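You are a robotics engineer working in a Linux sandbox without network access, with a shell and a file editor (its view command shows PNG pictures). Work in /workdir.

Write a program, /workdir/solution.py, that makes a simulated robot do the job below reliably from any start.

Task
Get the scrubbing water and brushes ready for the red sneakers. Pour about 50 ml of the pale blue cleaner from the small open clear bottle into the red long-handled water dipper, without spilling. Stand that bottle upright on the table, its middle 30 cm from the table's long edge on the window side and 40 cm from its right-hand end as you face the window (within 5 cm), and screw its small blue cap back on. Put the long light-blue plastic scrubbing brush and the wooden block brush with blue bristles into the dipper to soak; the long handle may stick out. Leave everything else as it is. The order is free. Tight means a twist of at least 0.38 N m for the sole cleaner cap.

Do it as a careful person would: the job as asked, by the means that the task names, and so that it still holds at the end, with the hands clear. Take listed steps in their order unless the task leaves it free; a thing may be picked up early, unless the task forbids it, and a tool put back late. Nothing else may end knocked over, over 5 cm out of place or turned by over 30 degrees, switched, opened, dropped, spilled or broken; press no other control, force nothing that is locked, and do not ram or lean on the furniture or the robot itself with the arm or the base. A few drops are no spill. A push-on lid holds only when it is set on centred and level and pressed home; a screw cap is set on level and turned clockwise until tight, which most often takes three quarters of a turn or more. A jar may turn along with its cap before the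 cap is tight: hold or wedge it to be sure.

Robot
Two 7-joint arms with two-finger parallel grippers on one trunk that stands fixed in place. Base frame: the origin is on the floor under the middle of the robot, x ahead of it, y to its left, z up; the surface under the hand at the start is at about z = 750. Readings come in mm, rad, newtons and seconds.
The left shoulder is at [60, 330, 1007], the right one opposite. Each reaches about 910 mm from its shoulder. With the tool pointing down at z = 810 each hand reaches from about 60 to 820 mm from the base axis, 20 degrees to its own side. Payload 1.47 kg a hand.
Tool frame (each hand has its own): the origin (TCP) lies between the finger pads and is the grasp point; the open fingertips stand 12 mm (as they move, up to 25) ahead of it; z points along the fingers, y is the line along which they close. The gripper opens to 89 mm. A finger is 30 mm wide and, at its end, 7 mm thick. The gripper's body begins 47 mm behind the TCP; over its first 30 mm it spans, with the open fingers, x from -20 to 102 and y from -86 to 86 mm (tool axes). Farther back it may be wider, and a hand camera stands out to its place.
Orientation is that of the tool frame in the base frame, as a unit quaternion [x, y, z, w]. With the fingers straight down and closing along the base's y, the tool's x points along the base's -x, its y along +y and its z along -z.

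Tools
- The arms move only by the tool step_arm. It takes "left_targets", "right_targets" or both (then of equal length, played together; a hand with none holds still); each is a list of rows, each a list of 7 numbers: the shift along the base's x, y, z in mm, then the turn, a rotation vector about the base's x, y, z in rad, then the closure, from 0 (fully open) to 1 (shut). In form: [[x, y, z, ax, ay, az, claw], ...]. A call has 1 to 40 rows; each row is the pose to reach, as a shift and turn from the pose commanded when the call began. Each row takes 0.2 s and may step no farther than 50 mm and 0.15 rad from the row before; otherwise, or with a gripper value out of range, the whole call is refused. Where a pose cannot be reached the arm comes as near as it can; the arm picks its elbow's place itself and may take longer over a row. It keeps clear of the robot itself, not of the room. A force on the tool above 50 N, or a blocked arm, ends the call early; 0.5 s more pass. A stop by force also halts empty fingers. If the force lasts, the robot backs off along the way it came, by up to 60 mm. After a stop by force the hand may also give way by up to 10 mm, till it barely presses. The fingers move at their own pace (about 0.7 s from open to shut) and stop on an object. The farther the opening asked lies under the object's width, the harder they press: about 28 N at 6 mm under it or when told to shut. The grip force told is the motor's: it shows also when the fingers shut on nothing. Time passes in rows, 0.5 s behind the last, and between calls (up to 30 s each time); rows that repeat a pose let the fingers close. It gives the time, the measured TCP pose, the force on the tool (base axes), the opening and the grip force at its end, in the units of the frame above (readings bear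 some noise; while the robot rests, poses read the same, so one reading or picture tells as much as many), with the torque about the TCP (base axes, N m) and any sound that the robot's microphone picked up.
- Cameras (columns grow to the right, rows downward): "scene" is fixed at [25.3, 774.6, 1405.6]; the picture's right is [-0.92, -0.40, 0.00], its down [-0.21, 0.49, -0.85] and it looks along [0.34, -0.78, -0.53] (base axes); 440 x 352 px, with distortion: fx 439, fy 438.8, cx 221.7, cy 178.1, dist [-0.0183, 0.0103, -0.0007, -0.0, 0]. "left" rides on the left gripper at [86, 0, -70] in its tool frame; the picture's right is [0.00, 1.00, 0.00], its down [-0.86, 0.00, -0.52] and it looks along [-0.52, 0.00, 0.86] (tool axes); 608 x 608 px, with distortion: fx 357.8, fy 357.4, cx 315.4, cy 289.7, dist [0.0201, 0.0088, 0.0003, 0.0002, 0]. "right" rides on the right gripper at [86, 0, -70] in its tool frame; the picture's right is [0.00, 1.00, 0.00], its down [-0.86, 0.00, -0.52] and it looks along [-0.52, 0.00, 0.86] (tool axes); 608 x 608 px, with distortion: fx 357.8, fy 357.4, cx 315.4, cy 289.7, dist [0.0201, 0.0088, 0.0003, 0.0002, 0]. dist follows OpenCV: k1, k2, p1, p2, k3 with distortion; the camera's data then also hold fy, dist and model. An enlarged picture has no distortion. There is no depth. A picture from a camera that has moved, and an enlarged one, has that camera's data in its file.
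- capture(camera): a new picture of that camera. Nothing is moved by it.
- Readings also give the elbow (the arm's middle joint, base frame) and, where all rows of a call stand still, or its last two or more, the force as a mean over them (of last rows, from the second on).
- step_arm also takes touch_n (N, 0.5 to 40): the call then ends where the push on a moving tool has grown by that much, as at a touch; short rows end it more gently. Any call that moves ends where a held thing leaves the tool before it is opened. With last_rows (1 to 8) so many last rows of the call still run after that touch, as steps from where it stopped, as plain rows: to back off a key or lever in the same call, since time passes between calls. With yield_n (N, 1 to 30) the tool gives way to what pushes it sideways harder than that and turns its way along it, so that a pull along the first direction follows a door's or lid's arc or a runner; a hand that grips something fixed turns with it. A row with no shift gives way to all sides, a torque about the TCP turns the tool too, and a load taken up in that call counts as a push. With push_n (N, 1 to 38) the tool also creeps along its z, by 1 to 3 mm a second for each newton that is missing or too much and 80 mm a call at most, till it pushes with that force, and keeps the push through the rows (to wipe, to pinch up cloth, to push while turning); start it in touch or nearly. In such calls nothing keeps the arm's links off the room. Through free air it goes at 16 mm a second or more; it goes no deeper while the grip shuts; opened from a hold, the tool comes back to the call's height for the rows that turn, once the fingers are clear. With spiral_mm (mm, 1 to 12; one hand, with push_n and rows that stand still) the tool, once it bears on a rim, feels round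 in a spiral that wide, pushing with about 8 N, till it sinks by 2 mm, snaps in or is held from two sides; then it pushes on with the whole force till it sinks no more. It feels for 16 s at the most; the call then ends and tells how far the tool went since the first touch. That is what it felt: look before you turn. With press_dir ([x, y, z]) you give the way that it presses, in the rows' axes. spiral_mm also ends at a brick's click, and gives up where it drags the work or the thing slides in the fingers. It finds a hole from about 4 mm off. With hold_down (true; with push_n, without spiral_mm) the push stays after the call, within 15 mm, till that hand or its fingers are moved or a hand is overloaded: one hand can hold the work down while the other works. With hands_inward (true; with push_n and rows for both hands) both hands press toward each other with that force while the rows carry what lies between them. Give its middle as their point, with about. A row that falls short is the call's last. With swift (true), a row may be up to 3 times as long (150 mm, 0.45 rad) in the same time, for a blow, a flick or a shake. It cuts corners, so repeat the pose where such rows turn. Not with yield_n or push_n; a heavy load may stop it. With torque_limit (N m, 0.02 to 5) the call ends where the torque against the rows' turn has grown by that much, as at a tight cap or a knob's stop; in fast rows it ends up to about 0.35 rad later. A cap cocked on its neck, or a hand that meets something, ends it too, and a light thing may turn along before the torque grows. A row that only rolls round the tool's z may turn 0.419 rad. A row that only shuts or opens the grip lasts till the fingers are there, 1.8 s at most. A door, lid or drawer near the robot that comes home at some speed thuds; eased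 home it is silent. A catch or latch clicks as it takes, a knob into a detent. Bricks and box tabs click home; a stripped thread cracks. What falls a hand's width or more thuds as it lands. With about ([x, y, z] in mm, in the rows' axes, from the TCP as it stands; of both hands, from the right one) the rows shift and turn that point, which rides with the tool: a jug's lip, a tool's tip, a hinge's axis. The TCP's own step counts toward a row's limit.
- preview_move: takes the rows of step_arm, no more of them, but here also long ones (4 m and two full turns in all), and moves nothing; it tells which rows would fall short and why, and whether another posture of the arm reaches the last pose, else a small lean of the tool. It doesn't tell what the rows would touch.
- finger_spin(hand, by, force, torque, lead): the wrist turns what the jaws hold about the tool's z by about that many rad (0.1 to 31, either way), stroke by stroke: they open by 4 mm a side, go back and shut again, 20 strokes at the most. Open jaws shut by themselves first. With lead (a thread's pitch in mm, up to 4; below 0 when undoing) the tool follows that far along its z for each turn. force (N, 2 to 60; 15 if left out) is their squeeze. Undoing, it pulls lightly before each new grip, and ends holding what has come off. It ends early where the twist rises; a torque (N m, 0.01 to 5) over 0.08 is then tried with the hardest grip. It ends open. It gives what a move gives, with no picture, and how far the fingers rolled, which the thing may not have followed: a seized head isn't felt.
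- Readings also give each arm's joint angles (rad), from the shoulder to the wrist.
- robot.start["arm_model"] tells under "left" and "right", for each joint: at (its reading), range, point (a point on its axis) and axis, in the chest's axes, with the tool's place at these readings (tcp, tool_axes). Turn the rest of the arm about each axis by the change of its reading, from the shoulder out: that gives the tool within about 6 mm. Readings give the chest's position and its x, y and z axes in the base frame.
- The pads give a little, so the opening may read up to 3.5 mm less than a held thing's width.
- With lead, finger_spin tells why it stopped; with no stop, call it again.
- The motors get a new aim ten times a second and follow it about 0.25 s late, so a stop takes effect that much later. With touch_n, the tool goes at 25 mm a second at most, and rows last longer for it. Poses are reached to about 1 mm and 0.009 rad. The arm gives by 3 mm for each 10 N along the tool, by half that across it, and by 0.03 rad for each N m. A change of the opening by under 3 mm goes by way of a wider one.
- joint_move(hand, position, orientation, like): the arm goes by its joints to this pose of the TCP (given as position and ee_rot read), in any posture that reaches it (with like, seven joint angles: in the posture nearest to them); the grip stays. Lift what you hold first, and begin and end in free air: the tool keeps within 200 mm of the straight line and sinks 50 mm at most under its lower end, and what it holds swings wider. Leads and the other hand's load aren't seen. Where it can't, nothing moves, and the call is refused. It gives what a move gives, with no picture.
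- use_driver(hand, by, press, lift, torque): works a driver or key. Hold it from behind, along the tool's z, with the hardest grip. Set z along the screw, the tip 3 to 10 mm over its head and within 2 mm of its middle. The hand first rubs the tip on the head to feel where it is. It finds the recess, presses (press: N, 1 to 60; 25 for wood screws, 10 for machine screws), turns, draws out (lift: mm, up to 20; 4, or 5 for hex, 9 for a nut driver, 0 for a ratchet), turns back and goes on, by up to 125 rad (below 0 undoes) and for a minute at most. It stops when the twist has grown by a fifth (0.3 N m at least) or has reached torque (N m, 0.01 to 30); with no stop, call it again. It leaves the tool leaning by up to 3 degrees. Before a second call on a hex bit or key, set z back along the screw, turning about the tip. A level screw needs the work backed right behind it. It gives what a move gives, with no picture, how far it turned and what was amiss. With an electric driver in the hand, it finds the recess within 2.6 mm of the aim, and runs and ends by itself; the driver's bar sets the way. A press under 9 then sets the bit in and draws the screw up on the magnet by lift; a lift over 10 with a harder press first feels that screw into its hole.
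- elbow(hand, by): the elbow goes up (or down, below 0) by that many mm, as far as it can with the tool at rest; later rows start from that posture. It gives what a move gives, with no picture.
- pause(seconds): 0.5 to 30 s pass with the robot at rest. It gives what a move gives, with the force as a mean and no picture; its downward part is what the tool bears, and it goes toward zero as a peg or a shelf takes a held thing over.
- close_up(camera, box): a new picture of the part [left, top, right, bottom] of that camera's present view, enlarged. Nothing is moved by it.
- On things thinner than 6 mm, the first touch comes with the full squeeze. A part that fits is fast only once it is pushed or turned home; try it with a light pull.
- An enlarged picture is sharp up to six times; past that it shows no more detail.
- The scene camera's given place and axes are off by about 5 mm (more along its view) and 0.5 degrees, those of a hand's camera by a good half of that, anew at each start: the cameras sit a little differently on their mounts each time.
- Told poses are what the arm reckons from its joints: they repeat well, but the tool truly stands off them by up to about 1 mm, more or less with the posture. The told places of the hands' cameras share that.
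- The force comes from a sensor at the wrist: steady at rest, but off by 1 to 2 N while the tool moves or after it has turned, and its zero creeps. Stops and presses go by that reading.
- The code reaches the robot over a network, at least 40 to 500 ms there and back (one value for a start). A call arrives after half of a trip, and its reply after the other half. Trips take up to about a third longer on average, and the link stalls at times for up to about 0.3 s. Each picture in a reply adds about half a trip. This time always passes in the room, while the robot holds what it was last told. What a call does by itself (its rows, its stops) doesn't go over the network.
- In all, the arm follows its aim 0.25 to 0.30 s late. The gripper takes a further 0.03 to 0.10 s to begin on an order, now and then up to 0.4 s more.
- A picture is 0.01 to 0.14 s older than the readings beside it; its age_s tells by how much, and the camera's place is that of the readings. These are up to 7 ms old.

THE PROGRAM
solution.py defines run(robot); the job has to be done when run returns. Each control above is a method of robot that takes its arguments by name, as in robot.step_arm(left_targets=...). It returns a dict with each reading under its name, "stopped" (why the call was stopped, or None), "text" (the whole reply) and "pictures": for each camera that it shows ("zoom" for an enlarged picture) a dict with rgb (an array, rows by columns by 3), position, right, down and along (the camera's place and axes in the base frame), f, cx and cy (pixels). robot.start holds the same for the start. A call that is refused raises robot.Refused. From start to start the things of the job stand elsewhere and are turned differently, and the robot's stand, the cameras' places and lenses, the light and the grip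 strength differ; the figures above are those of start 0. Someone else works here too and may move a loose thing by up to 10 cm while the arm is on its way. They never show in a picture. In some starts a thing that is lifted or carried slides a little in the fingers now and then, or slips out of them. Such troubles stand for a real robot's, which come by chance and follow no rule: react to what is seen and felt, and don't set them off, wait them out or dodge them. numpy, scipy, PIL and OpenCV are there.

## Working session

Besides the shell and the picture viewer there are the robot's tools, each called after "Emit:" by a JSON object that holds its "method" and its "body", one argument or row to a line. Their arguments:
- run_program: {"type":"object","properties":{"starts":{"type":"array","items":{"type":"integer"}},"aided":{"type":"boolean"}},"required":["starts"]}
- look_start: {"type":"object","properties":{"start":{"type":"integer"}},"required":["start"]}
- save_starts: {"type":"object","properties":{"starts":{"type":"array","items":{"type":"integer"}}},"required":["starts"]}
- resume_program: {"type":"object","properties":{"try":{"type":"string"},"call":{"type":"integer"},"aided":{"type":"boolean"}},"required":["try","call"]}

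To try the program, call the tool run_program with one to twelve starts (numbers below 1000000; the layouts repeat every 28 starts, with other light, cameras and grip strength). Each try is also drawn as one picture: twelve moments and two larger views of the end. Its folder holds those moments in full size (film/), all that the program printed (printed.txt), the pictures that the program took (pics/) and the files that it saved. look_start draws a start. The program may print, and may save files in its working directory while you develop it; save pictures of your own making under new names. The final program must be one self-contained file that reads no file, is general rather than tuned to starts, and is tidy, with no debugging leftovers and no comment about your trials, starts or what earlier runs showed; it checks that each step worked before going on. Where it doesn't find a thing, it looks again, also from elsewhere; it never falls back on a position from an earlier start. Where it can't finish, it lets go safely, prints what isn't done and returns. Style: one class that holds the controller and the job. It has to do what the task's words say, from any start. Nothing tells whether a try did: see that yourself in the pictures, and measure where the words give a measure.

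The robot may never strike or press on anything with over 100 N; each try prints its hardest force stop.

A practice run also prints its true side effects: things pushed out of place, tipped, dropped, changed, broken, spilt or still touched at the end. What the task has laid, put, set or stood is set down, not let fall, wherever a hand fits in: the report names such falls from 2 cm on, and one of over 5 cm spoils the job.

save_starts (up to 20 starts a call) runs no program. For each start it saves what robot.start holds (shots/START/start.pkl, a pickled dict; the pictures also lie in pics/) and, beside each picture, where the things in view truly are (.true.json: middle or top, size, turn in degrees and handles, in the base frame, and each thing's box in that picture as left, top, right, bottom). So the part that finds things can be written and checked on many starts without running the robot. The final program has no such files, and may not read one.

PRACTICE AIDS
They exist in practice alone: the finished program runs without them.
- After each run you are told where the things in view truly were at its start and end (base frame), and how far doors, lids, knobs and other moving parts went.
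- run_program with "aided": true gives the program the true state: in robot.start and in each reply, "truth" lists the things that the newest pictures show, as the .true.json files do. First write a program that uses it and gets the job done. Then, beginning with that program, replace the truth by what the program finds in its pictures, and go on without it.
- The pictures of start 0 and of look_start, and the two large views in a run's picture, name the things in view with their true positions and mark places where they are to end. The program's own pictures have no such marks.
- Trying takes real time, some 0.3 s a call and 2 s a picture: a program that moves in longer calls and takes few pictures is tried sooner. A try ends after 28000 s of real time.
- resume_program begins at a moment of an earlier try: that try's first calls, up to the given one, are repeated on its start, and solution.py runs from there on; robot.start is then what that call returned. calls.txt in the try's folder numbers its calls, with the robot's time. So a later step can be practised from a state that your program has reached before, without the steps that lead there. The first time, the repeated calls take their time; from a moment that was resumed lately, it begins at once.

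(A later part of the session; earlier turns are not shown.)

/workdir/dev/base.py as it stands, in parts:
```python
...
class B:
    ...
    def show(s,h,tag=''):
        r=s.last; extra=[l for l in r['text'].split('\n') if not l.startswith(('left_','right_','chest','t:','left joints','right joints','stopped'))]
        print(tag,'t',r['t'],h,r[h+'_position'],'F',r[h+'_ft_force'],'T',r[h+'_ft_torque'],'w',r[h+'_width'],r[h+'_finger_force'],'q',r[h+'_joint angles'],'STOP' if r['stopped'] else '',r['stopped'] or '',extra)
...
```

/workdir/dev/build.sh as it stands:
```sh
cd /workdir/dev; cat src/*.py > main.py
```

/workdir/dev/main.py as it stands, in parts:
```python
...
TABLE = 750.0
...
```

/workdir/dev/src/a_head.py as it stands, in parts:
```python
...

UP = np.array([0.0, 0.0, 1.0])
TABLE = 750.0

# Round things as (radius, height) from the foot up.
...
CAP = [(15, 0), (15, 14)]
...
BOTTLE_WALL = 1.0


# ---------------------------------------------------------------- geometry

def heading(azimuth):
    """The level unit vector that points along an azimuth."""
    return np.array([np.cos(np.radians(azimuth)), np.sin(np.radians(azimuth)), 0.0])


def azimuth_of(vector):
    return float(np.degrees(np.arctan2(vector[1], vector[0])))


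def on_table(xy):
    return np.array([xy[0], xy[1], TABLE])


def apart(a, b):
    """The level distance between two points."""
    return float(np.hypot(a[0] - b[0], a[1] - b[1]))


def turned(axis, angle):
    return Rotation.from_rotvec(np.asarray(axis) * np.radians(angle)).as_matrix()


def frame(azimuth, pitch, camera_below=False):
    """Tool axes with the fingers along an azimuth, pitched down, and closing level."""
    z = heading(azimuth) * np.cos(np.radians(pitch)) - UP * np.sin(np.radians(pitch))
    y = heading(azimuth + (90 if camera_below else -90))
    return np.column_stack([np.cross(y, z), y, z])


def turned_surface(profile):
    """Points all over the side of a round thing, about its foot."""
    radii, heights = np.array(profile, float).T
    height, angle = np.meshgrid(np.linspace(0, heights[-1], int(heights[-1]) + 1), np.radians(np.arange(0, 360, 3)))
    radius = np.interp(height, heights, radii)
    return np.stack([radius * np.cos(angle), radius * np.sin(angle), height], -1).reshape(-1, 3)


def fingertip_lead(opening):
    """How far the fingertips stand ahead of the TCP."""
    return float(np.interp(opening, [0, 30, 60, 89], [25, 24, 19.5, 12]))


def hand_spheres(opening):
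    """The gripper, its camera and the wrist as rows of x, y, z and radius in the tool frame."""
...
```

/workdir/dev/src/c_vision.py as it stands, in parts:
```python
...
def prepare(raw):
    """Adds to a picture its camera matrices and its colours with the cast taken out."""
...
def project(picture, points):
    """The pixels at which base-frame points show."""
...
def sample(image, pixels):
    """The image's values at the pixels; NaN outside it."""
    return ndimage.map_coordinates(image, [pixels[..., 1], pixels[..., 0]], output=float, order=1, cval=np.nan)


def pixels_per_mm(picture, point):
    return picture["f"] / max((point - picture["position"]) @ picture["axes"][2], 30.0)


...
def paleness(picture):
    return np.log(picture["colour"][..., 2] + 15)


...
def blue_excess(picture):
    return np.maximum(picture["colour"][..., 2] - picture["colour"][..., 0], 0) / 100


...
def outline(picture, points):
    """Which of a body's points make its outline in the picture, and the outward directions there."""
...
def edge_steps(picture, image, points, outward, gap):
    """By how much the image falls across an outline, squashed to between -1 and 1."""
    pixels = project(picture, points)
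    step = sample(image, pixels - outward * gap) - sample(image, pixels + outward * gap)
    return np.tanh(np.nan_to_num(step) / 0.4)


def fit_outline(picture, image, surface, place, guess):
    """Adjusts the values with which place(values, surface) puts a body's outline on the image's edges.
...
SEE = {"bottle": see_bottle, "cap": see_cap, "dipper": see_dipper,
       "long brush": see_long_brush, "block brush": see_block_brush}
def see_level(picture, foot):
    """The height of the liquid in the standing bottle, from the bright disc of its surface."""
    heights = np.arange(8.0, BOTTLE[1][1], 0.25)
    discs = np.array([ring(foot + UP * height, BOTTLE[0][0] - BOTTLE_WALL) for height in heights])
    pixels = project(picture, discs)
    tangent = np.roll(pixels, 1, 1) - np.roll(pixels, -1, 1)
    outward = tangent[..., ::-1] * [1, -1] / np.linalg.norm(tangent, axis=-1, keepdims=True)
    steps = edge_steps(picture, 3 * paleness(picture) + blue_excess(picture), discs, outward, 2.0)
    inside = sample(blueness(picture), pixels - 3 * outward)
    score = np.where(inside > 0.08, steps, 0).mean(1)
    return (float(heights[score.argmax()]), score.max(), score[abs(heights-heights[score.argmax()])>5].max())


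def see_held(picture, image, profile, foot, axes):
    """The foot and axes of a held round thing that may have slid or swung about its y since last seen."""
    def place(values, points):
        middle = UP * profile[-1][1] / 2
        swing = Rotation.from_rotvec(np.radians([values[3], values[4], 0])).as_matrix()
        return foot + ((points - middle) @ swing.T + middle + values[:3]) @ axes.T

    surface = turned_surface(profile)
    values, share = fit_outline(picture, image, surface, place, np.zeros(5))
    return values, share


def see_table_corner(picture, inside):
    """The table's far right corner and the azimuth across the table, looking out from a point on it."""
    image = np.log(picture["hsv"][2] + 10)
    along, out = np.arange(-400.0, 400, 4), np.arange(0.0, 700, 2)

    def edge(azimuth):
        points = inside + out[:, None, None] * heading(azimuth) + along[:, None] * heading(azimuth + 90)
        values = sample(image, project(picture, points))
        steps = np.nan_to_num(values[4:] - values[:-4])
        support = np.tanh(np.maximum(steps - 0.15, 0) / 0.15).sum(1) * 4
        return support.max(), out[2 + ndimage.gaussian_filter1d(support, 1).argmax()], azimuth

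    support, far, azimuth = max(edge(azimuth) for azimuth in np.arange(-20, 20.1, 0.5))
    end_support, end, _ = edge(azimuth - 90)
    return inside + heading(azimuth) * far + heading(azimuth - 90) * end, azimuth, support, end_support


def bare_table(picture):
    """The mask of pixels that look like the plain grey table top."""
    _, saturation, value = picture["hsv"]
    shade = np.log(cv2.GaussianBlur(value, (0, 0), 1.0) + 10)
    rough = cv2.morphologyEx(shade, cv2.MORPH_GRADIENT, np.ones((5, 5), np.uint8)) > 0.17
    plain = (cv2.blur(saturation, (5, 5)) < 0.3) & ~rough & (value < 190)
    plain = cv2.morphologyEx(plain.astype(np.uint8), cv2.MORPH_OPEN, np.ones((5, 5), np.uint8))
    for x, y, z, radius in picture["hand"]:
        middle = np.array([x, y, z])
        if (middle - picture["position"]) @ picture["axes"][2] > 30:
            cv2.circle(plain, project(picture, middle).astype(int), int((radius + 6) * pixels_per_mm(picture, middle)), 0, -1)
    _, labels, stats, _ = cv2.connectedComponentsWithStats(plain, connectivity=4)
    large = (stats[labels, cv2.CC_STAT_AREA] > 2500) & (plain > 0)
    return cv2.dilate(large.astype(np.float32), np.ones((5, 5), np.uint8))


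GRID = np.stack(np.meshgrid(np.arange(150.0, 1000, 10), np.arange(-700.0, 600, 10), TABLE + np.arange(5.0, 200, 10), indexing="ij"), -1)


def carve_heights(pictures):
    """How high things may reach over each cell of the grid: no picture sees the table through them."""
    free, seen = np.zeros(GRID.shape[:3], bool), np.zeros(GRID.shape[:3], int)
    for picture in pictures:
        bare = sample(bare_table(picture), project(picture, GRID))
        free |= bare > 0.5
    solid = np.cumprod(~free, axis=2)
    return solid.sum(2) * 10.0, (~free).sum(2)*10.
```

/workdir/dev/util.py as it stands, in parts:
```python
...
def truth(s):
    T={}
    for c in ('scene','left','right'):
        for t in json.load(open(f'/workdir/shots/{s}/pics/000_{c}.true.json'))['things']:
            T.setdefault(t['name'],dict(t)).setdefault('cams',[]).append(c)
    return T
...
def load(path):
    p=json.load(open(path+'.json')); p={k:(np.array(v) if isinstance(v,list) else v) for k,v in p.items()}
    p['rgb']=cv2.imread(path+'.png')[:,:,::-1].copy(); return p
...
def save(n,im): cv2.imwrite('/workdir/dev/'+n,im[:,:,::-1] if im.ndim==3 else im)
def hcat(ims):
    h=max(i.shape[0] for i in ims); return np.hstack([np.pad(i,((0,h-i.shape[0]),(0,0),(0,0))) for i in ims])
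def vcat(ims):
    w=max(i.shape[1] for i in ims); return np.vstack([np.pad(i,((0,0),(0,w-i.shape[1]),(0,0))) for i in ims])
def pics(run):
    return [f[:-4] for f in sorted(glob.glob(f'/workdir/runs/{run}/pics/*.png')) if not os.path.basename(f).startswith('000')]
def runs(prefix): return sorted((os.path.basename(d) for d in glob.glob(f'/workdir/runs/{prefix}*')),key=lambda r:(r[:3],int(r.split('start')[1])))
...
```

View /workdir/dev/v.png

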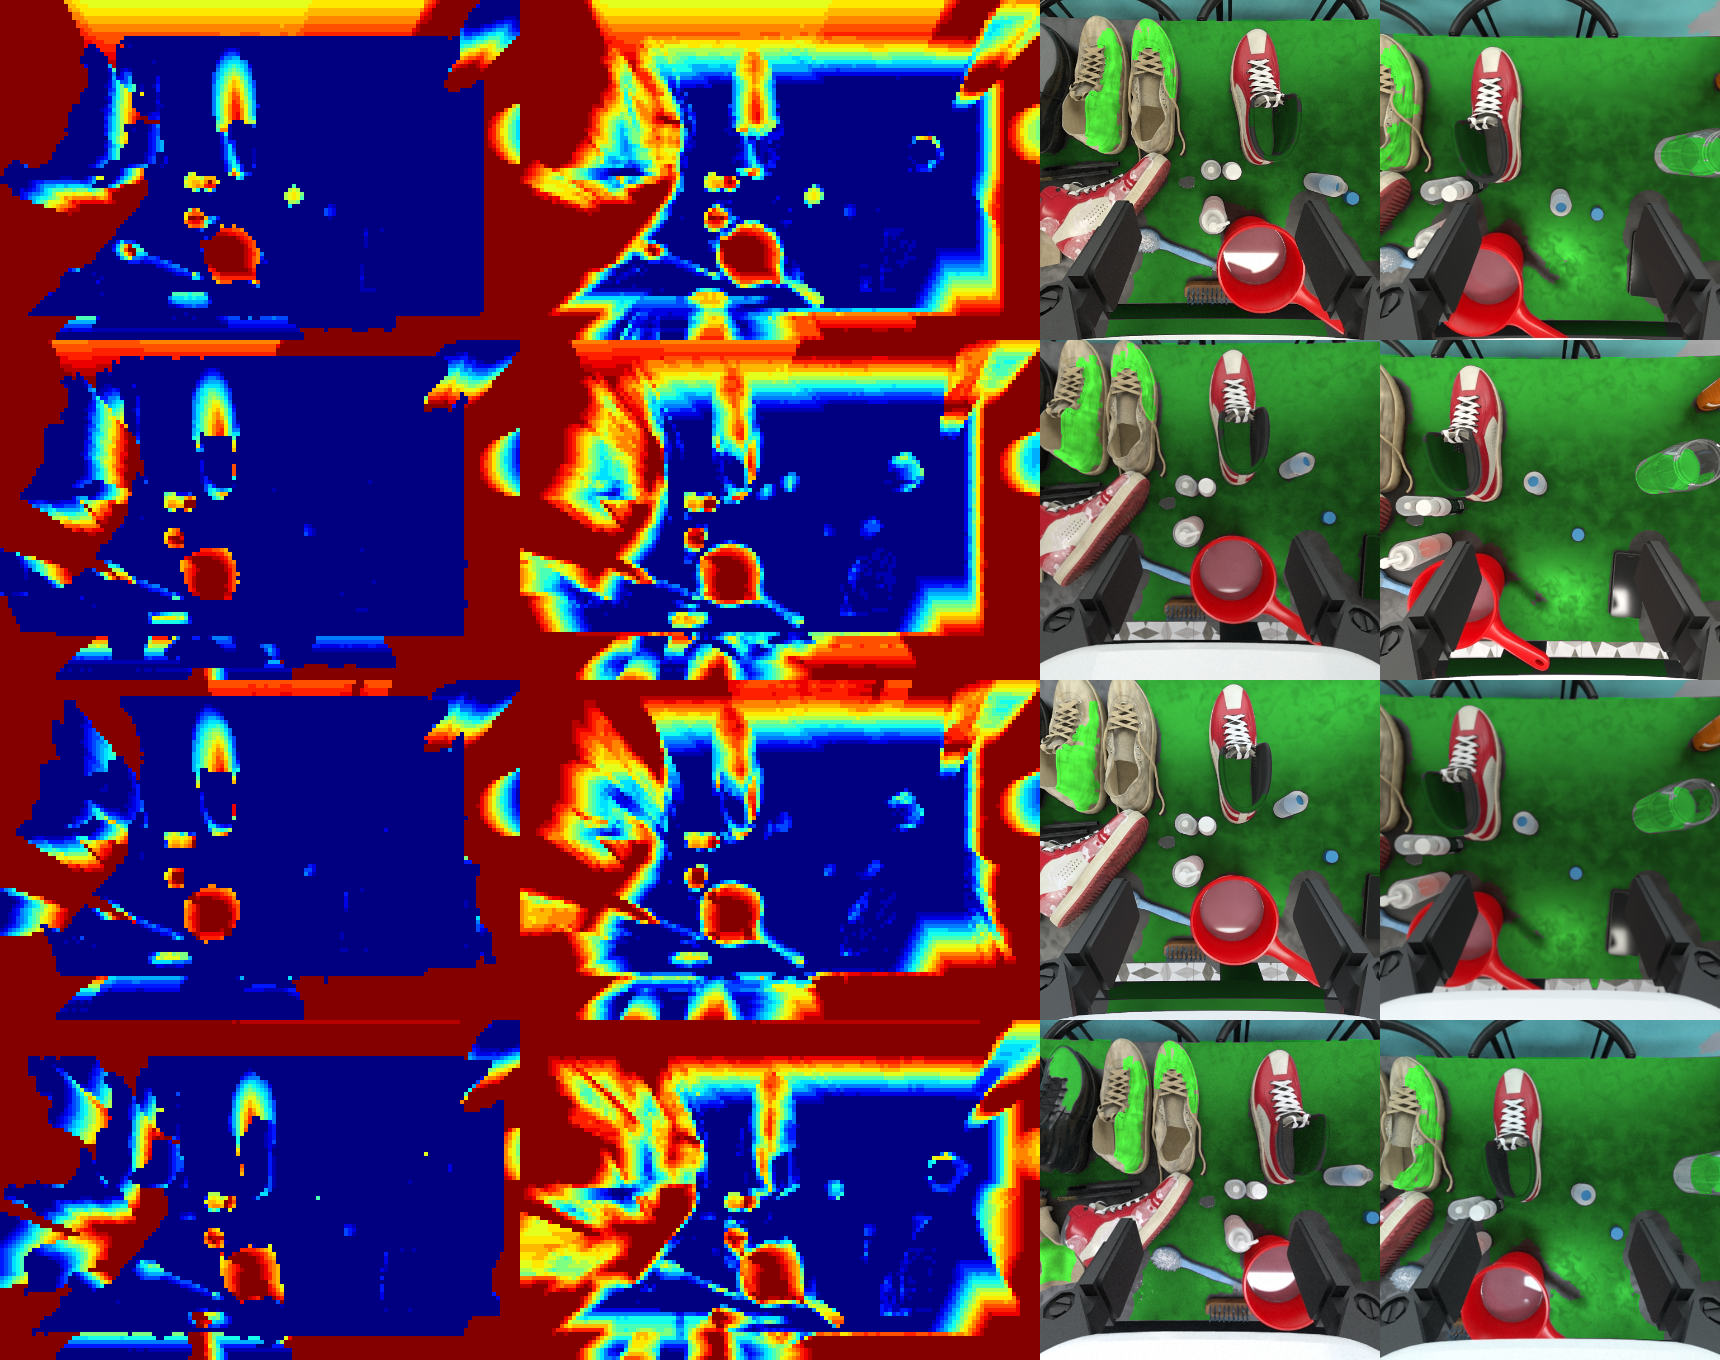

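```bash
cd /workdir/dev; python3 - <<'E'
s=open('src/c_vision.py').read()
a=s.index("def see_table_corner")
s=s[:a]+'''def bare_table(picture):
    """An image that is 1 on the plain grey table top, NaN on the hand's own parts and 0 elsewhere."""
    _, saturation, value = picture["hsv"]
    own = np.zeros(value.shape, np.uint8)
    own[int(0.88 * len(own)):] = 1
    for sphere in picture["hand"]:
        if (sphere[:3] - picture["position"]) @ picture["axes"][2] > 30:
            radius = (sphere[3] + 6) * pixels_per_mm(picture, sphere[:3])
            cv2.circle(own, project(picture, sphere[:3]).astype(int), int(radius), 1, -1)
    shade = np.log(cv2.GaussianBlur(value, (0, 0), 1.0) + 10)
    smooth = cv2.morphologyEx(shade, cv2.MORPH_GRADIENT, np.ones((5, 5), np.uint8)) < 0.16
    plain = smooth & (cv2.blur(saturation, (5, 5)) < 0.25) & (own == 0)
    plain &= value > 0.55 * np.median(value[plain])
    plain = cv2.morphologyEx(plain.astype(np.uint8), cv2.MORPH_OPEN, np.ones((9, 9), np.uint8))
    _, labels, stats, _ = cv2.connectedComponentsWithStats(plain, connectivity=4)
    bare = np.zeros(value.shape, np.float32)
    typical = np.median(value[plain > 0])
    for label in 1 + np.flatnonzero(stats[1:, cv2.CC_STAT_AREA] > 4000):
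        region = labels == label
        if region.sum() > 20000 or (np.median(value[region]) < 1.2 * typical and np.median(saturation[region]) < 0.13):
            bare[region] = 1
    return np.where(own > 0, np.nan, cv2.dilate(bare, np.ones((5, 5), np.uint8)))


GRID = np.stack(np.meshgrid(np.arange(100.0, 1100, 10), np.arange(-800.0, 700, 10), TABLE + np.arange(5.0, 200, 10),
                            indexing="ij"), -1)


def see_table_corner(pictures):
    """The table's far right corner and the azimuth across the table; None unless both edges show."""
    top = np.stack(np.meshgrid(np.arange(200.0, 1300, 4), np.arange(-1000.0, 500, 4), [TABLE], indexing="ij"), -1)[:, :, 0]
    views = np.array([sample(picture["bare"], project(picture, top)) for picture in pictures])
    bare = (views > 0.5).any(0)
    beyond = (views < 0.5).any(0) & ~bare

    def edge(azimuth, axis, step):
        """How many border points lie on the best line across the azimuth, and how far out it is."""
        out = top[bare & np.roll(beyond, -step, axis)] @ heading(azimuth)
        near = abs(out[:, None] - out) < 5
        best = near[near.sum(1).argmax()] if len(out) else []
        return np.sum(best), (out[best].mean() if len(out) else 0.0), azimuth

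    count, far, azimuth = max(edge(azimuth, 0, 1) for azimuth in np.arange(-20, 20.1, 0.5))
    end_count, end, _ = edge(azimuth - 90, 1, -1)
    print(count,end_count)
    if min(count, end_count) < 40:
        return None
    return on_table(heading(azimuth) * far + heading(azimuth - 90) * end), azimuth


def carve_clutter(pictures):
    """The cells of the grid where something may be, since no picture sees the table through them."""
    views = np.array([sample(picture["bare"], project(picture, GRID)) for picture in pictures])
    closed = ~(views > 0.5).any(0)
    return np.cumprod(closed, axis=2).astype(bool) | (closed & ((views < 0.5).sum(0) >= 3))

'''
open('src/c_vision.py','w').write(s)
E
cat >> util.py <<'E'
def toolof(p):
    C=np.array([[0,1,0],[-.857,0,-.515],[-.515,0,.857]]); R=p['axes'].T@C; return p['position']-R@[86,0,-70],R
E
sh build.sh; cat > t.py <<'E'
from util import *; import main as M, time
np.set_printoptions(precision=2,suppress=True)
ims=[]
for r in runs('010'):
    t0=time.time()
    P=[M.prepare(load(f)) for f in pics(r)[:4]+[f'/workdir/runs/{r}/pics/000_{h}' for h in('left','right')]]
    for p in P:
        t,R=toolof(p); S=M.hand_spheres(89); p['hand']=np.c_[t+S[:,:3]@R.T,S[:,3]]; p['bare']=M.bare_table(p)
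    s=int(r.split('start')[1]); t=np.array(truth(s)['red water dipper']['centre'])-[368,-41,812]
    o=M.see_table_corner(P); print(o[0]-t,o[1])
    H=(M.carve_clutter(P)*(M.GRID[...,2]-745)).max(2); print(time.time()-t0)
    ims.append(cv2.resize(cv2.applyColorMap((H[::-1,::-1]*1.27).astype(np.uint8),cv2.COLORMAP_JET)[...,::-1],None,fx=3,fy=3,interpolation=0))
save('v.png',vcat([hcat(ims[i:i+3]) for i in range(0,6,3)]))
E
python3 t.py
```

```text
203 108
[ 950.82 -619.01  750.  ] -0.5
0.6324679851531982
166 139
[ 961.3  -611.27  750.  ] 1.0
0.5911095142364502
205 136
[ 951.84 -618.26  750.  ] -0.5
0.5696327686309814
209 90
[ 954.86 -614.84  750.  ] 0.0
0.5685224533081055
209 92
[ 957.66 -615.57  750.  ] 0.0
0.5675885677337646
208 81
[ 952.   -618.64  750.  ] 0.0
0.5643424987792969
```

View /workdir/dev/v.png

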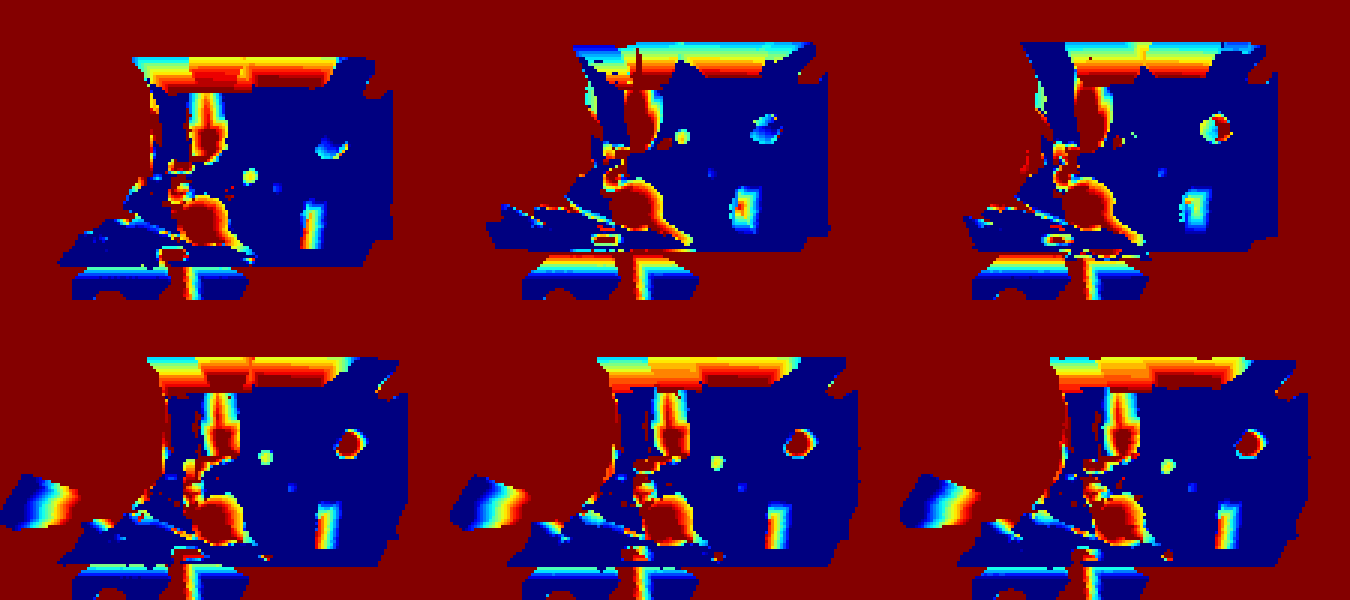

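```bash
cd /workdir/dev; python3 - <<'E'
s=open('src/a_head.py').read()
a=s.index("UP = np"); b=s.index("# ------")
s=s[:a]+'''UP = np.array([0.0, 0.0, 1.0])
TABLE = 750.0               # height of the table top
HIGH = 310.0                # the hands travel this far above the table
CARRY = 190.0               # and the foot of a carried thing this far
FULL_OPENING = 88.7

# The job's measures.
DOSE_ML = 50.0
FROM_WINDOW_EDGE, FROM_RIGHT_END = 300.0, 400.0
TIGHT_NM = 0.38

# Round things as (radius, height) from the foot up, and every thing's length, width and height.
BOTTLE = [(22, 0), (22, 90), (12, 103), (12, 116)]
CAP = [(15, 0), (15, 14)]
BOWL = [(64, 0), (68, 5), (78, 110), (84, 113), (84, 117)]
SIZE = {"bottle": (44, 44, 116), "cap": (30, 30, 14), "dipper": (168, 168, 117),
        "long brush": (235, 40, 30), "block brush": (112, 34, 43)}
BOTTLE_WALL = 1.0
LIP_HEAD = 3.5              # the liquid stands this far above the lip when the flow dies down
CAP_SEAT = 109.0            # height of the cap's lower edge where it meets the bottle's thread

# Places (x, y) and tool azimuths from which the table is surveyed; each hand rests at its last one.
LOOKOUTS = {"right": [((560, -130), 0), ((560, -440), 0)], "left": [((520, 100), 0), ((350, 210), -35)]}
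SPARE_LOOKOUTS = {"right": [((330, -200), 20), ((680, -250), 0)], "left": [((300, 20), -45), ((450, 340), 0)]}

# Cells of the space over the table.
CELL = 10.0
GRID = np.stack(np.meshgrid(np.arange(100, 1100, CELL), np.arange(-800, 700, CELL), TABLE + np.arange(5, 200, CELL),
                            indexing="ij"), -1)


'''+s[b:]
s=s.replace('''def fingertip_lead''','''def between(start, end, shares):
    """Positions and axes at those shares of the straight way between two poses."""
    turn = Rotation.from_matrix(end[1] @ start[1].T).as_rotvec()
    shares = np.asarray(shares)[:, None]
    return start[0] + shares * (end[0] - start[0]), Rotation.from_rotvec(shares * turn).as_matrix() @ start[1]


def angle_between(axes, other):
    return float(np.degrees(Rotation.from_matrix(other @ axes.T).magnitude()))


def raised(pose, by):
    return pose[0] + UP * by, pose[1]


def at_height(pose, height):
    return on_table(pose[0]) + UP * height, pose[1]


def backed_off(pose, by):
    return pose[0] - pose[1][:, 2] * by, pose[1]


def footprint(name, thing, margin):
    """The cells of the grid over a thing, widened by a margin."""
    length, width, _ = SIZE[name]
    offset, along = (GRID[:, :, :1] - thing["at"])[..., :2], heading(thing.get("azimuth", 0))[:2]
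    nearest = np.clip(offset @ along, (width - length) / 2, (length - width) / 2)[..., None] * along
    return np.linalg.norm(offset - nearest, axis=-1) <= width / 2 + margin


def bottle_volume(level):
    """The millilitres in the upright bottle at a level below its shoulder."""
    return np.pi * (BOTTLE[0][0] - BOTTLE_WALL) ** 2 * (level - BOTTLE_WALL) / 1000


def tilt_to_keep(volume):
    """The tilt at which the bottle keeps that many millilitres."""
    radii, heights = np.array(BOTTLE, float).T
    x, z = np.meshgrid(np.arange(-radii[0], radii[0], 0.25), np.arange(BOTTLE_WALL, heights[-1], 0.25))
    cells = 2 * np.sqrt(np.maximum((np.interp(z, heights, radii) - BOTTLE_WALL) ** 2 - x * x, 0)) / 16000
    tilts = np.radians(np.arange(110, 30, -1))
    kept = [cells[(z - heights[-1]) * np.cos(tilt) - (x - radii[-1] + BOTTLE_WALL) * np.sin(tilt) < LIP_HEAD].sum()
            for tilt in tilts]
    return float(np.degrees(np.interp(volume, kept, tilts)))


# ---------------------------------------------------------------- the arms

def fingertip_lead''')
open('src/a_head.py','w').write(s)
open('src/b_arm.py','w').write('''
def read_arm(start, hand):
    """An arm's model in the base frame."""
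    model, origin, chest = start["arm_model"][hand], np.array(start["chest position"]), np.array(start["chest axes"])
    axis = np.array(model["axis"]) @ chest
    low, high = np.array(model["range"]).T
    return {"axis": axis / np.linalg.norm(axis, axis=1, keepdims=True), "at": np.array(model["at"]),
            "links": np.vstack([model["point"], model["tcp"]]) @ chest + origin,
            "tool": (np.array(model["tool_axes"]) @ chest).T, "low": low, "high": high}


def arm_pose(arm, postures):
    """The TCP, the tool's axes, and the joints' places and axes for rows of joint angles."""
    turn = np.tile(np.eye(3), (len(postures), 1, 1))
    place = np.tile(arm["links"][0], (len(postures), 1))
    places, axes = [], []
    for joint, axis in enumerate(arm["axis"]):
        places.append(place)
        axes.append(turn @ axis)
        angle, cross = (postures[:, joint] - arm["at"][joint])[:, None, None], np.cross(np.eye(3), axis)
        turn = turn @ (np.eye(3) + np.sin(angle) * cross + (1 - np.cos(angle)) * (cross @ cross))
        place = place + turn @ (arm["links"][joint + 1] - arm["links"][joint])
    return place, turn @ arm["tool"], np.stack(places, 1), np.stack(axes, 1)


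def arm_reach(arm, positions, tools, postures, rounds):
    """Moves rows of joint angles toward tool poses, favouring a high elbow; also gives what is missed."""
    for left in range(rounds, -1, -1):
        tcp, tool, places, axes = arm_pose(arm, postures)
        miss = np.hstack([(positions - tcp) / 300, Rotation.from_matrix(tools @ tool.transpose(0, 2, 1)).as_rotvec()])
        if left:
            effect = np.concatenate([np.cross(axes, tcp[:, None] - places) / 300, axes], 2)
            jacobian = effect.transpose(0, 2, 1)
            inverse = effect @ np.linalg.inv(jacobian @ effect + 1e-3 * np.eye(6))
            elbow = np.cross(axes, places[:, 3:4] - places)[..., 2:] / 600 * (np.arange(7) < 3)[:, None] * (left > 3)
            step = (inverse @ (miss[..., None] - jacobian @ elbow) + elbow)[..., 0]
            step *= 0.4 / np.maximum(abs(step).max(1, keepdims=True), 0.4)
            postures = np.clip(postures + step, arm["low"], arm["high"])
    return postures, np.linalg.norm(miss, axis=1)


def seed_postures(arm, position):
    """Postures that face a position, one for each way of holding the wrist."""
    wrists = [(0, 1.2, 0), (2.2, 0.7, -2.2), (-2.2, 0.7, 2.2), (2.2, 0.7, 0.8), (-2.2, 0.7, -0.8)]
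    postures = np.array([(0, 0.3, 0, 1.8, *wrist) for wrist in wrists])
    facing = azimuth_of(arm_pose(arm, postures)[0][0] - arm["links"][0])
    postures[:, 0] = np.radians((azimuth_of(position - arm["links"][0]) - facing + 180) % 360 - 180)
    return postures


def rate_routes(arm, routes, seeds, opening, room):
    """The cost of each route and the posture to begin it in, out of that route's seed postures.

    A route is a list of poses. It costs for joint travel and for coming near to the joints' ends or to things.
    """
    count, shares = len(seeds[0]), np.linspace(0.25, 1, 4)
    legs = [[between(a, b, shares) for a, b in zip(route, route[1:])] for route in routes]
    positions = np.repeat([np.vstack([route[0][0], *(leg[0] for leg in way)]) for route, way in zip(routes, legs)], count, 0)
    tools = np.repeat([np.vstack([[route[0][1]], *(leg[1] for leg in way)]) for route, way in zip(routes, legs)], count, 0)
    first = postures = arm_reach(arm, positions[:, 0], tools[:, 0], np.vstack(seeds), 30)[0]
    spheres = hand_spheres(opening)
    radii = np.append(spheres[:, 3], [48] * 3)
    cost, margins, gaps = np.zeros(len(first)), np.inf, np.inf
    for position, tool in zip(positions.transpose(1, 0, 2), tools.transpose(1, 0, 2, 3)):
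        before = postures
        postures, miss = arm_reach(arm, position, tool, postures, 5)
        cost += 0.3 * ((postures - before) ** 2).sum(1) + 1000 * (miss > 0.01)
        margins = np.minimum(margins, np.minimum(postures - arm["low"], arm["high"] - postures))
        places = arm_pose(arm, postures)[2]
        forearm = [places[:, 5:6] + share * (places[:, 4:5] - places[:, 5:6]) for share in (0, 0.5, 1)]
        middles = np.hstack([position[:, None] + spheres[:, :3] @ tool.transpose(0, 2, 1), *forearm])
        cells = np.moveaxis((middles - GRID[0, 0, 0]) / CELL, -1, 0)
        gaps = np.minimum(gaps, ndimage.map_coordinates(room, cells, order=1, mode="nearest") - radii)
    cost += (np.maximum(0.45 - margins, 0) ** 2).sum(1) / 0.15 ** 2
    cost += (np.maximum(30 - gaps, 0) ** 2).sum(1) / 30 ** 2 + (np.clip(8 - gaps, 0, 20) ** 2).sum(1) / 5 ** 2
    best = cost.reshape(-1, count).argmin(1) + count * np.arange(len(routes))
    return cost[best], first[best]

''')
s=open('src/c_vision.py').read()
a=s.index("GRID = np.stack"); b=s.index("def see_table_corner"); s=s[:a]+s[b:]
s=s.replace("    print(count,end_count)\n","")
s=s.replace("    return (float(heights[score.argmax()]), score.max(), score[abs(heights-heights[score.argmax()])>5].max())","    return float(heights[score.argmax()]) if score.max() > 0.2 else None")
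a=s.index("def see_held"); b=s.index("def bare_table")
s=s[:a]+'''def slid(pose, height, slide):
    """A thing's foot and axes after a slide: a shift along its own axes and swings about its x and y."""
    foot, axes = pose
    swung = axes @ Rotation.from_rotvec(np.radians([slide[3], slide[4], 0])).as_matrix()
    return foot + axes @ (slide[:3] + UP * height / 2) - swung[:, 2] * height / 2, swung


def see_slide(picture, name, pose, guess):
    """How far the held bottle or cap shows off a pose, and how well its outline shows."""
    profile, image = (BOTTLE, paleness(picture)) if name == "bottle" else (CAP, blue_excess(picture))
    surface = turned_surface(profile)

    def place(slide, points):
        foot, axes = slid(pose, profile[-1][1], slide)
        return foot + points @ axes.T

    fits = [fit_outline(picture, image, surface, place, guess)]
    if fits[0][1] < 0.85:
        chosen, outward = outline(picture, place(guess, surface))
        steps = range(-12, 13, 3)
        trials = [guess + [x, 0, z, 0, swing] for x, z, swing in itertools.product(steps, steps, steps)]
        trials.sort(key=lambda trial: -edge_steps(picture, image, place(trial, surface[chosen]), outward, 7).mean())
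        fits += [fit_outline(picture, image, surface, place, trial) for trial in trials[:2]]
    return max(fits, key=lambda fit: fit[1])


'''+s[b:]
s=s.replace('''    return np.cumprod(closed, axis=2).astype(bool) | (closed & ((views < 0.5).sum(0) >= 3))''','''    standing = np.cumprod(closed, axis=2).astype(bool)
    jutting = ndimage.binary_opening(closed & ((views < 0.5).sum(0) >= 3), np.ones((2, 2, 2)))
    borders = cv2.findContours((~closed[:, :, 0]).astype(np.uint8), cv2.RETR_EXTERNAL, cv2.CHAIN_APPROX_SIMPLE)[0]
    table = np.zeros(GRID.shape[:2], np.uint8)
    cv2.fillConvexPoly(table, cv2.convexHull(max(borders, key=cv2.contourArea)), 1)
    return (standing | jutting) & ndimage.binary_erosion(table, iterations=3)[..., None]''')
open('src/c_vision.py','w').write(s)
E
cat > src/d_job.py <<'E'

# ---------------------------------------------------------------- the robot and its job

class Job:
    """Controls both arms and does the job. A step that goes amiss raises RuntimeError and is tried anew."""

    def __init__(self, robot):
        self.robot = robot
        self.state = robot.start
        self.arms = {hand: read_arm(robot.start, hand) for hand in LOOKOUTS}
        self.closure = {hand: 0.0 for hand in LOOKOUTS}
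        self.load = {hand: None for hand in LOOKOUTS}
        self.things = {}
        self.clutter = np.zeros(GRID.shape[:3], bool)
        self.goal = None
        self.full_volume = None

    # ------------------------------------------------------------ moving

    def pose(self, hand):
        return np.array(self.state[f"{hand}_position"], float), Rotation.from_quat(self.state[f"{hand}_ee_rot"]).as_matrix()

    def nearer_hand(self, point):
        return min(self.arms, key=lambda hand: apart(self.arms[hand]["links"][0], point))

    @staticmethod
    def other(hand):
        return "left" if hand == "right" else "right"

    def rows(self, hand, poses):
        position, axes = self.pose(hand)
        return [[*map(float, p - position), *map(float, Rotation.from_matrix(a @ axes.T).as_rotvec()), self.closure[hand]]
                for p, a in poses]

    def step(self, hand, rows, **options):
        """Runs rows and tells whether a touch or twist that was asked for ended them."""
        self.state = self.robot.step_arm(**{f"{hand}_targets": rows}, **options)
        stopped, load = self.state["stopped"], self.load[hand]
        if load and self.state[f"{hand}_width"] < load["width"] / 2:
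            self.load[hand] = None
            self.things.pop(load["name"], None)
            raise RuntimeError(f"the {load['name']} slipped out of the {hand} hand")
        if stopped and "asked" not in stopped:
            raise RuntimeError(stopped)
        return bool(stopped)

    def move(self, hand, *poses, stride=45.0, turn=7.5, **options):
        """Goes straight from pose to pose, by at most that stride and turn in a row; tells of a touch."""
        way, start = [], self.pose(hand)
        for end in poses:
            count = int(max(np.linalg.norm(end[0] - start[0]) / stride, angle_between(start[1], end[1]) / turn)) + 1
            way += zip(*between(start, end, np.arange(1, count + 1) / count))
            start = end
        while way:
            part = list(itertools.takewhile(lambda pose: angle_between(self.pose(hand)[1], pose[1]) < 170, way[:40]))
            way = way[len(part):]
            if self.step(hand, self.rows(hand, part), **options):
                return True
            position, axes = self.pose(hand)
            if np.linalg.norm(position - part[-1][0]) > 8 or angle_between(axes, part[-1][1]) > 4:
                raise RuntimeError(f"the {hand} hand fell short of its aim")
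        return False

    def grip(self, hand, opening):
        self.closure[hand] = float(1 - opening / FULL_OPENING)
        self.step(hand, self.rows(hand, [self.pose(hand)]))

    def take(self, hand, name, widths, pose):
        """Shuts the fingers on a thing that has that foot and those axes, and notes how it sits in the hand."""
        self.grip(hand, 0)
        width = self.state[f"{hand}_width"]
        if not widths[0] < width < widths[1]:
            self.grip(hand, min(max(width, widths[1]) + 12, FULL_OPENING))
            raise RuntimeError(f"the grip on the {name} is {width:.0f} mm wide")
        position, axes = self.pose(hand)
        seat = axes.T @ (pose[0] - position), axes.T @ pose[1]
        self.load[hand] = {"name": name, "width": width, "from": (position, axes), "first seat": seat, "seat": seat}

    def let_go(self, hand, opening):
        self.load[hand] = None
        self.grip(hand, opening)

    def held_pose(self, hand, seat="seat"):
        """The foot and axes of what the hand holds."""
        (position, axes), (foot, thing_axes) = self.pose(hand), self.load[hand][seat]
        return position + axes @ foot, axes @ thing_axes

    @staticmethod
    def tool_for(seat, foot, axes):
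        """The tool pose that gives a thing which sits so in the hand that foot and those axes."""
        tool = axes @ seat[1].T
        return foot - tool @ seat[0], tool

    def set_down(self, hand, pose):
        """Lowers the load to a pose at which it should stand, until it is felt to."""
        self.move(hand, raised(pose, 10), stride=30)
        for _ in range(3):
            touched = self.move(hand, raised(pose, -12), stride=2.5, touch_n=3)
            if not touched or self.pose(hand)[0][2] < pose[0][2] + 3:
                break
        if not touched:
            raise RuntimeError(f"the {self.load[hand]['name']} met nothing to stand on")

    def rise(self, hand):
        if self.pose(hand)[0][2] < TABLE + HIGH - 25:
            self.move(hand, at_height(self.pose(hand), HIGH))

    def room(self, without):
        """How far each cell of the grid is from the clutter and from the job's things but one."""
        solid = self.clutter.copy()
        for name, thing in self.things.items():
            if name != without:
                solid |= footprint(name, thing, 0) & (GRID[..., 2] < TABLE + SIZE[name][2])
        return (ndimage.distance_transform_edt(~np.pad(solid, ((0, 0), (0, 0), (0, 9)))) - 0.3) * CELL

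    def in_reach(self, hand, poses):
        return "every row is in reach" in self.robot.preview_move(**{f"{hand}_targets": self.rows(hand, poses)})["text"]

    def choose(self, hand, options, route, opening, without=None):
        """Picks from options, which map to their costs, the one whose route(*option) suits the arm best.

        The hand ends at that route's first pose: straight if it holds something, else by its joints.
        """
        arm, keys, loaded = self.arms[hand], list(options), self.load[hand] is not None
        routes = [[self.pose(hand)] * loaded + route(*key) for key in keys]
        present = np.array([self.state[f"{hand}_joint angles"]])
        seeds = [present if loaded else seed_postures(arm, poses[0][0]) for poses in routes]
        costs, postures = rate_routes(arm, routes, seeds, opening, self.room(without))
        costs += list(options.values())
        for index in np.argsort(costs)[:8]:
            poses = routes[index]
            if not loaded:
                self.rise(hand)
                try:
                    self.state = self.robot.joint_move(hand=hand, position=poses[0][0].tolist(), like=postures[index].tolist(),
                                                       orientation=Rotation.from_matrix(poses[0][1]).as_quat().tolist())
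                except self.robot.Refused:
                    continue
                if self.state["stopped"]:
                    raise RuntimeError(self.state["stopped"])
            if len(poses) == 1 or self.in_reach(hand, poses[1:]):
                if loaded:
                    self.move(hand, poses[1], stride=30, turn=6)
                return keys[index]
        raise RuntimeError(f"the {hand} arm finds no way to its work")

    def go_to(self, hand, place, azimuth, pitch=59):
        """Brings the hand high over a place, its camera looking down."""
        def route(swing):
            return [(on_table(place) + UP * 400, frame(azimuth + swing, pitch))]

        position, axes = self.pose(hand)
        if np.linalg.norm(position - route(0)[0][0]) > 10 or angle_between(axes, route(0)[0][1]) > 25:
            self.choose(hand, {(0,): 0, (-20,): 5, (20,): 5}, route, FULL_OPENING)

    def rest(self, hand):
        self.go_to(hand, *LOOKOUTS[hand][-1])

    # ------------------------------------------------------------ looking

    def look(self, hand):
        return self.with_hand(hand, self.robot.capture(camera=hand)["pictures"][hand])

    def with_hand(self, hand, raw):
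        """The hand's picture, prepared, along with where the hand's own parts are."""
        position, axes = self.pose(hand)
        spheres = hand_spheres(self.state[f"{hand}_width"])
        spheres[:, :3] = position + spheres[:, :3] @ axes.T
        return {**prepare(raw), "hand": spheres}

    def survey(self, wanted, pictures=()):
        """Finds the things, the clutter and the bottle's place, from more lookouts while any is missing."""
        pictures, sightings = list(pictures), {name: [] for name in SEE}
        for lookouts in (LOOKOUTS, SPARE_LOOKOUTS):
            for hand, places in lookouts.items():
                for place, azimuth in places:
                    self.go_to(hand, place, azimuth)
                    pictures.append(self.look(hand))
                    for name, see in SEE.items():
                        thing = see(pictures[-1])
                        if thing:
                            sightings[name].append((apart(thing["at"], place) - 400 * thing.get("share", 1), thing))
                self.rest(hand)
            for picture in pictures:
                picture["bare"] = bare_table(picture)
            corner = see_table_corner(pictures) if self.goal is None else None
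            if corner:
                self.goal = corner[0] - heading(corner[1]) * FROM_WINDOW_EDGE + heading(corner[1] + 90) * FROM_RIGHT_END
            if self.goal is not None and all(sightings[name] for name in wanted):
                break
        self.things = {name: min(seen, key=lambda sighting: sighting[0])[1] for name, seen in sightings.items() if seen}
        self.clutter = carve_clutter(pictures)
        for name, thing in self.things.items():
            self.clutter &= ~footprint(name, thing, 18)

    def where(self, name):
        if name not in self.things:
            raise RuntimeError(f"the {name} is not to be seen")
        return self.things[name]

    def still_there(self, name, picture):
        """Notes where the picture shows a thing, and tells whether that is where it was thought to be."""
        before, now = self.where(name), SEE[name](picture)
        if now is None:
            raise RuntimeError(f"the {name} is not where it was")
        if name == "block brush":
            now["azimuth"] = before["azimuth"] + (now["azimuth"] - before["azimuth"] + 90) % 180 - 90
        self.things[name] = now
        swing = (now.get("azimuth", 0) - before.get("azimuth", 0) + 180) % 360 - 180
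        return apart(before["at"], now["at"]) < 20 and abs(swing) < 20

    def approach(self, hand, name, options, route, opening):
        """Follows the best route to its third pose, looking at the thing on the way; plans anew if it has moved.

        Gives the option taken and the last picture.
        """
        for _ in range(4):
            option = self.choose(hand, options, route, opening, without=name)
            self.closure[hand] = float(1 - opening / FULL_OPENING)
            for stop in (1, 2):
                self.move(hand, route(*option)[stop])
                picture = self.look(hand)
                if not self.still_there(name, picture):
                    break
            else:
                return option, picture
        raise RuntimeError(f"the {name} does not stay in one place")

    def watch_dipper(self, hand):
        """Takes a picture of the dipper from above and from the hand's own side."""
        azimuth = -70 if hand == "left" else 70
        self.go_to(hand, self.where("dipper")["at"] - heading(azimuth) * 210, azimuth, pitch=45)
        return self.look(hand)

    def check_seat(self, hand):
        """Looks at the held bottle or cap and notes how it has slid since it was first looked at."""
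        load = self.load[hand]
        slide, share = see_slide(self.look(hand), load["name"], self.held_pose(hand, "first seat"),
                                 load.get("slide", np.zeros(5)))
        if share < 0.45:
            raise RuntimeError(f"the {load['name']} does not sit well in the fingers")
        load["slide"] = slide
        change = (slide - load.setdefault("first slide", slide)) * [1, 0, 1, 0, 1]
        load["seat"] = slid(load["first seat"], SIZE[load["name"]][2], change * (abs(change).max() > 1))

    # ------------------------------------------------------------ the cleaner

    @staticmethod
    def pouring_pose(dipper, azimuth, tilt):
        """The bottle's foot and axes when it is tilted along an azimuth with its lip over the dipper."""
        axes = turned(UP, azimuth) @ turned([0, 1, 0], tilt)
        lip = (dipper - heading(azimuth) * np.interp(tilt, [0, 70], [60, 35])
               + UP * np.interp(tilt, [0, 50, 70, 85], [CARRY + BOTTLE[-1][1], 205, 170, 155]))
        return lip - axes @ [BOTTLE[-1][0], 0, BOTTLE[-1][1]], axes

    def side_route(self, azimuth):
        """The way from above to a grip on the middle of the standing bottle."""
        grasp = self.where("bottle")["at"] + UP * 50, frame(azimuth, 20)
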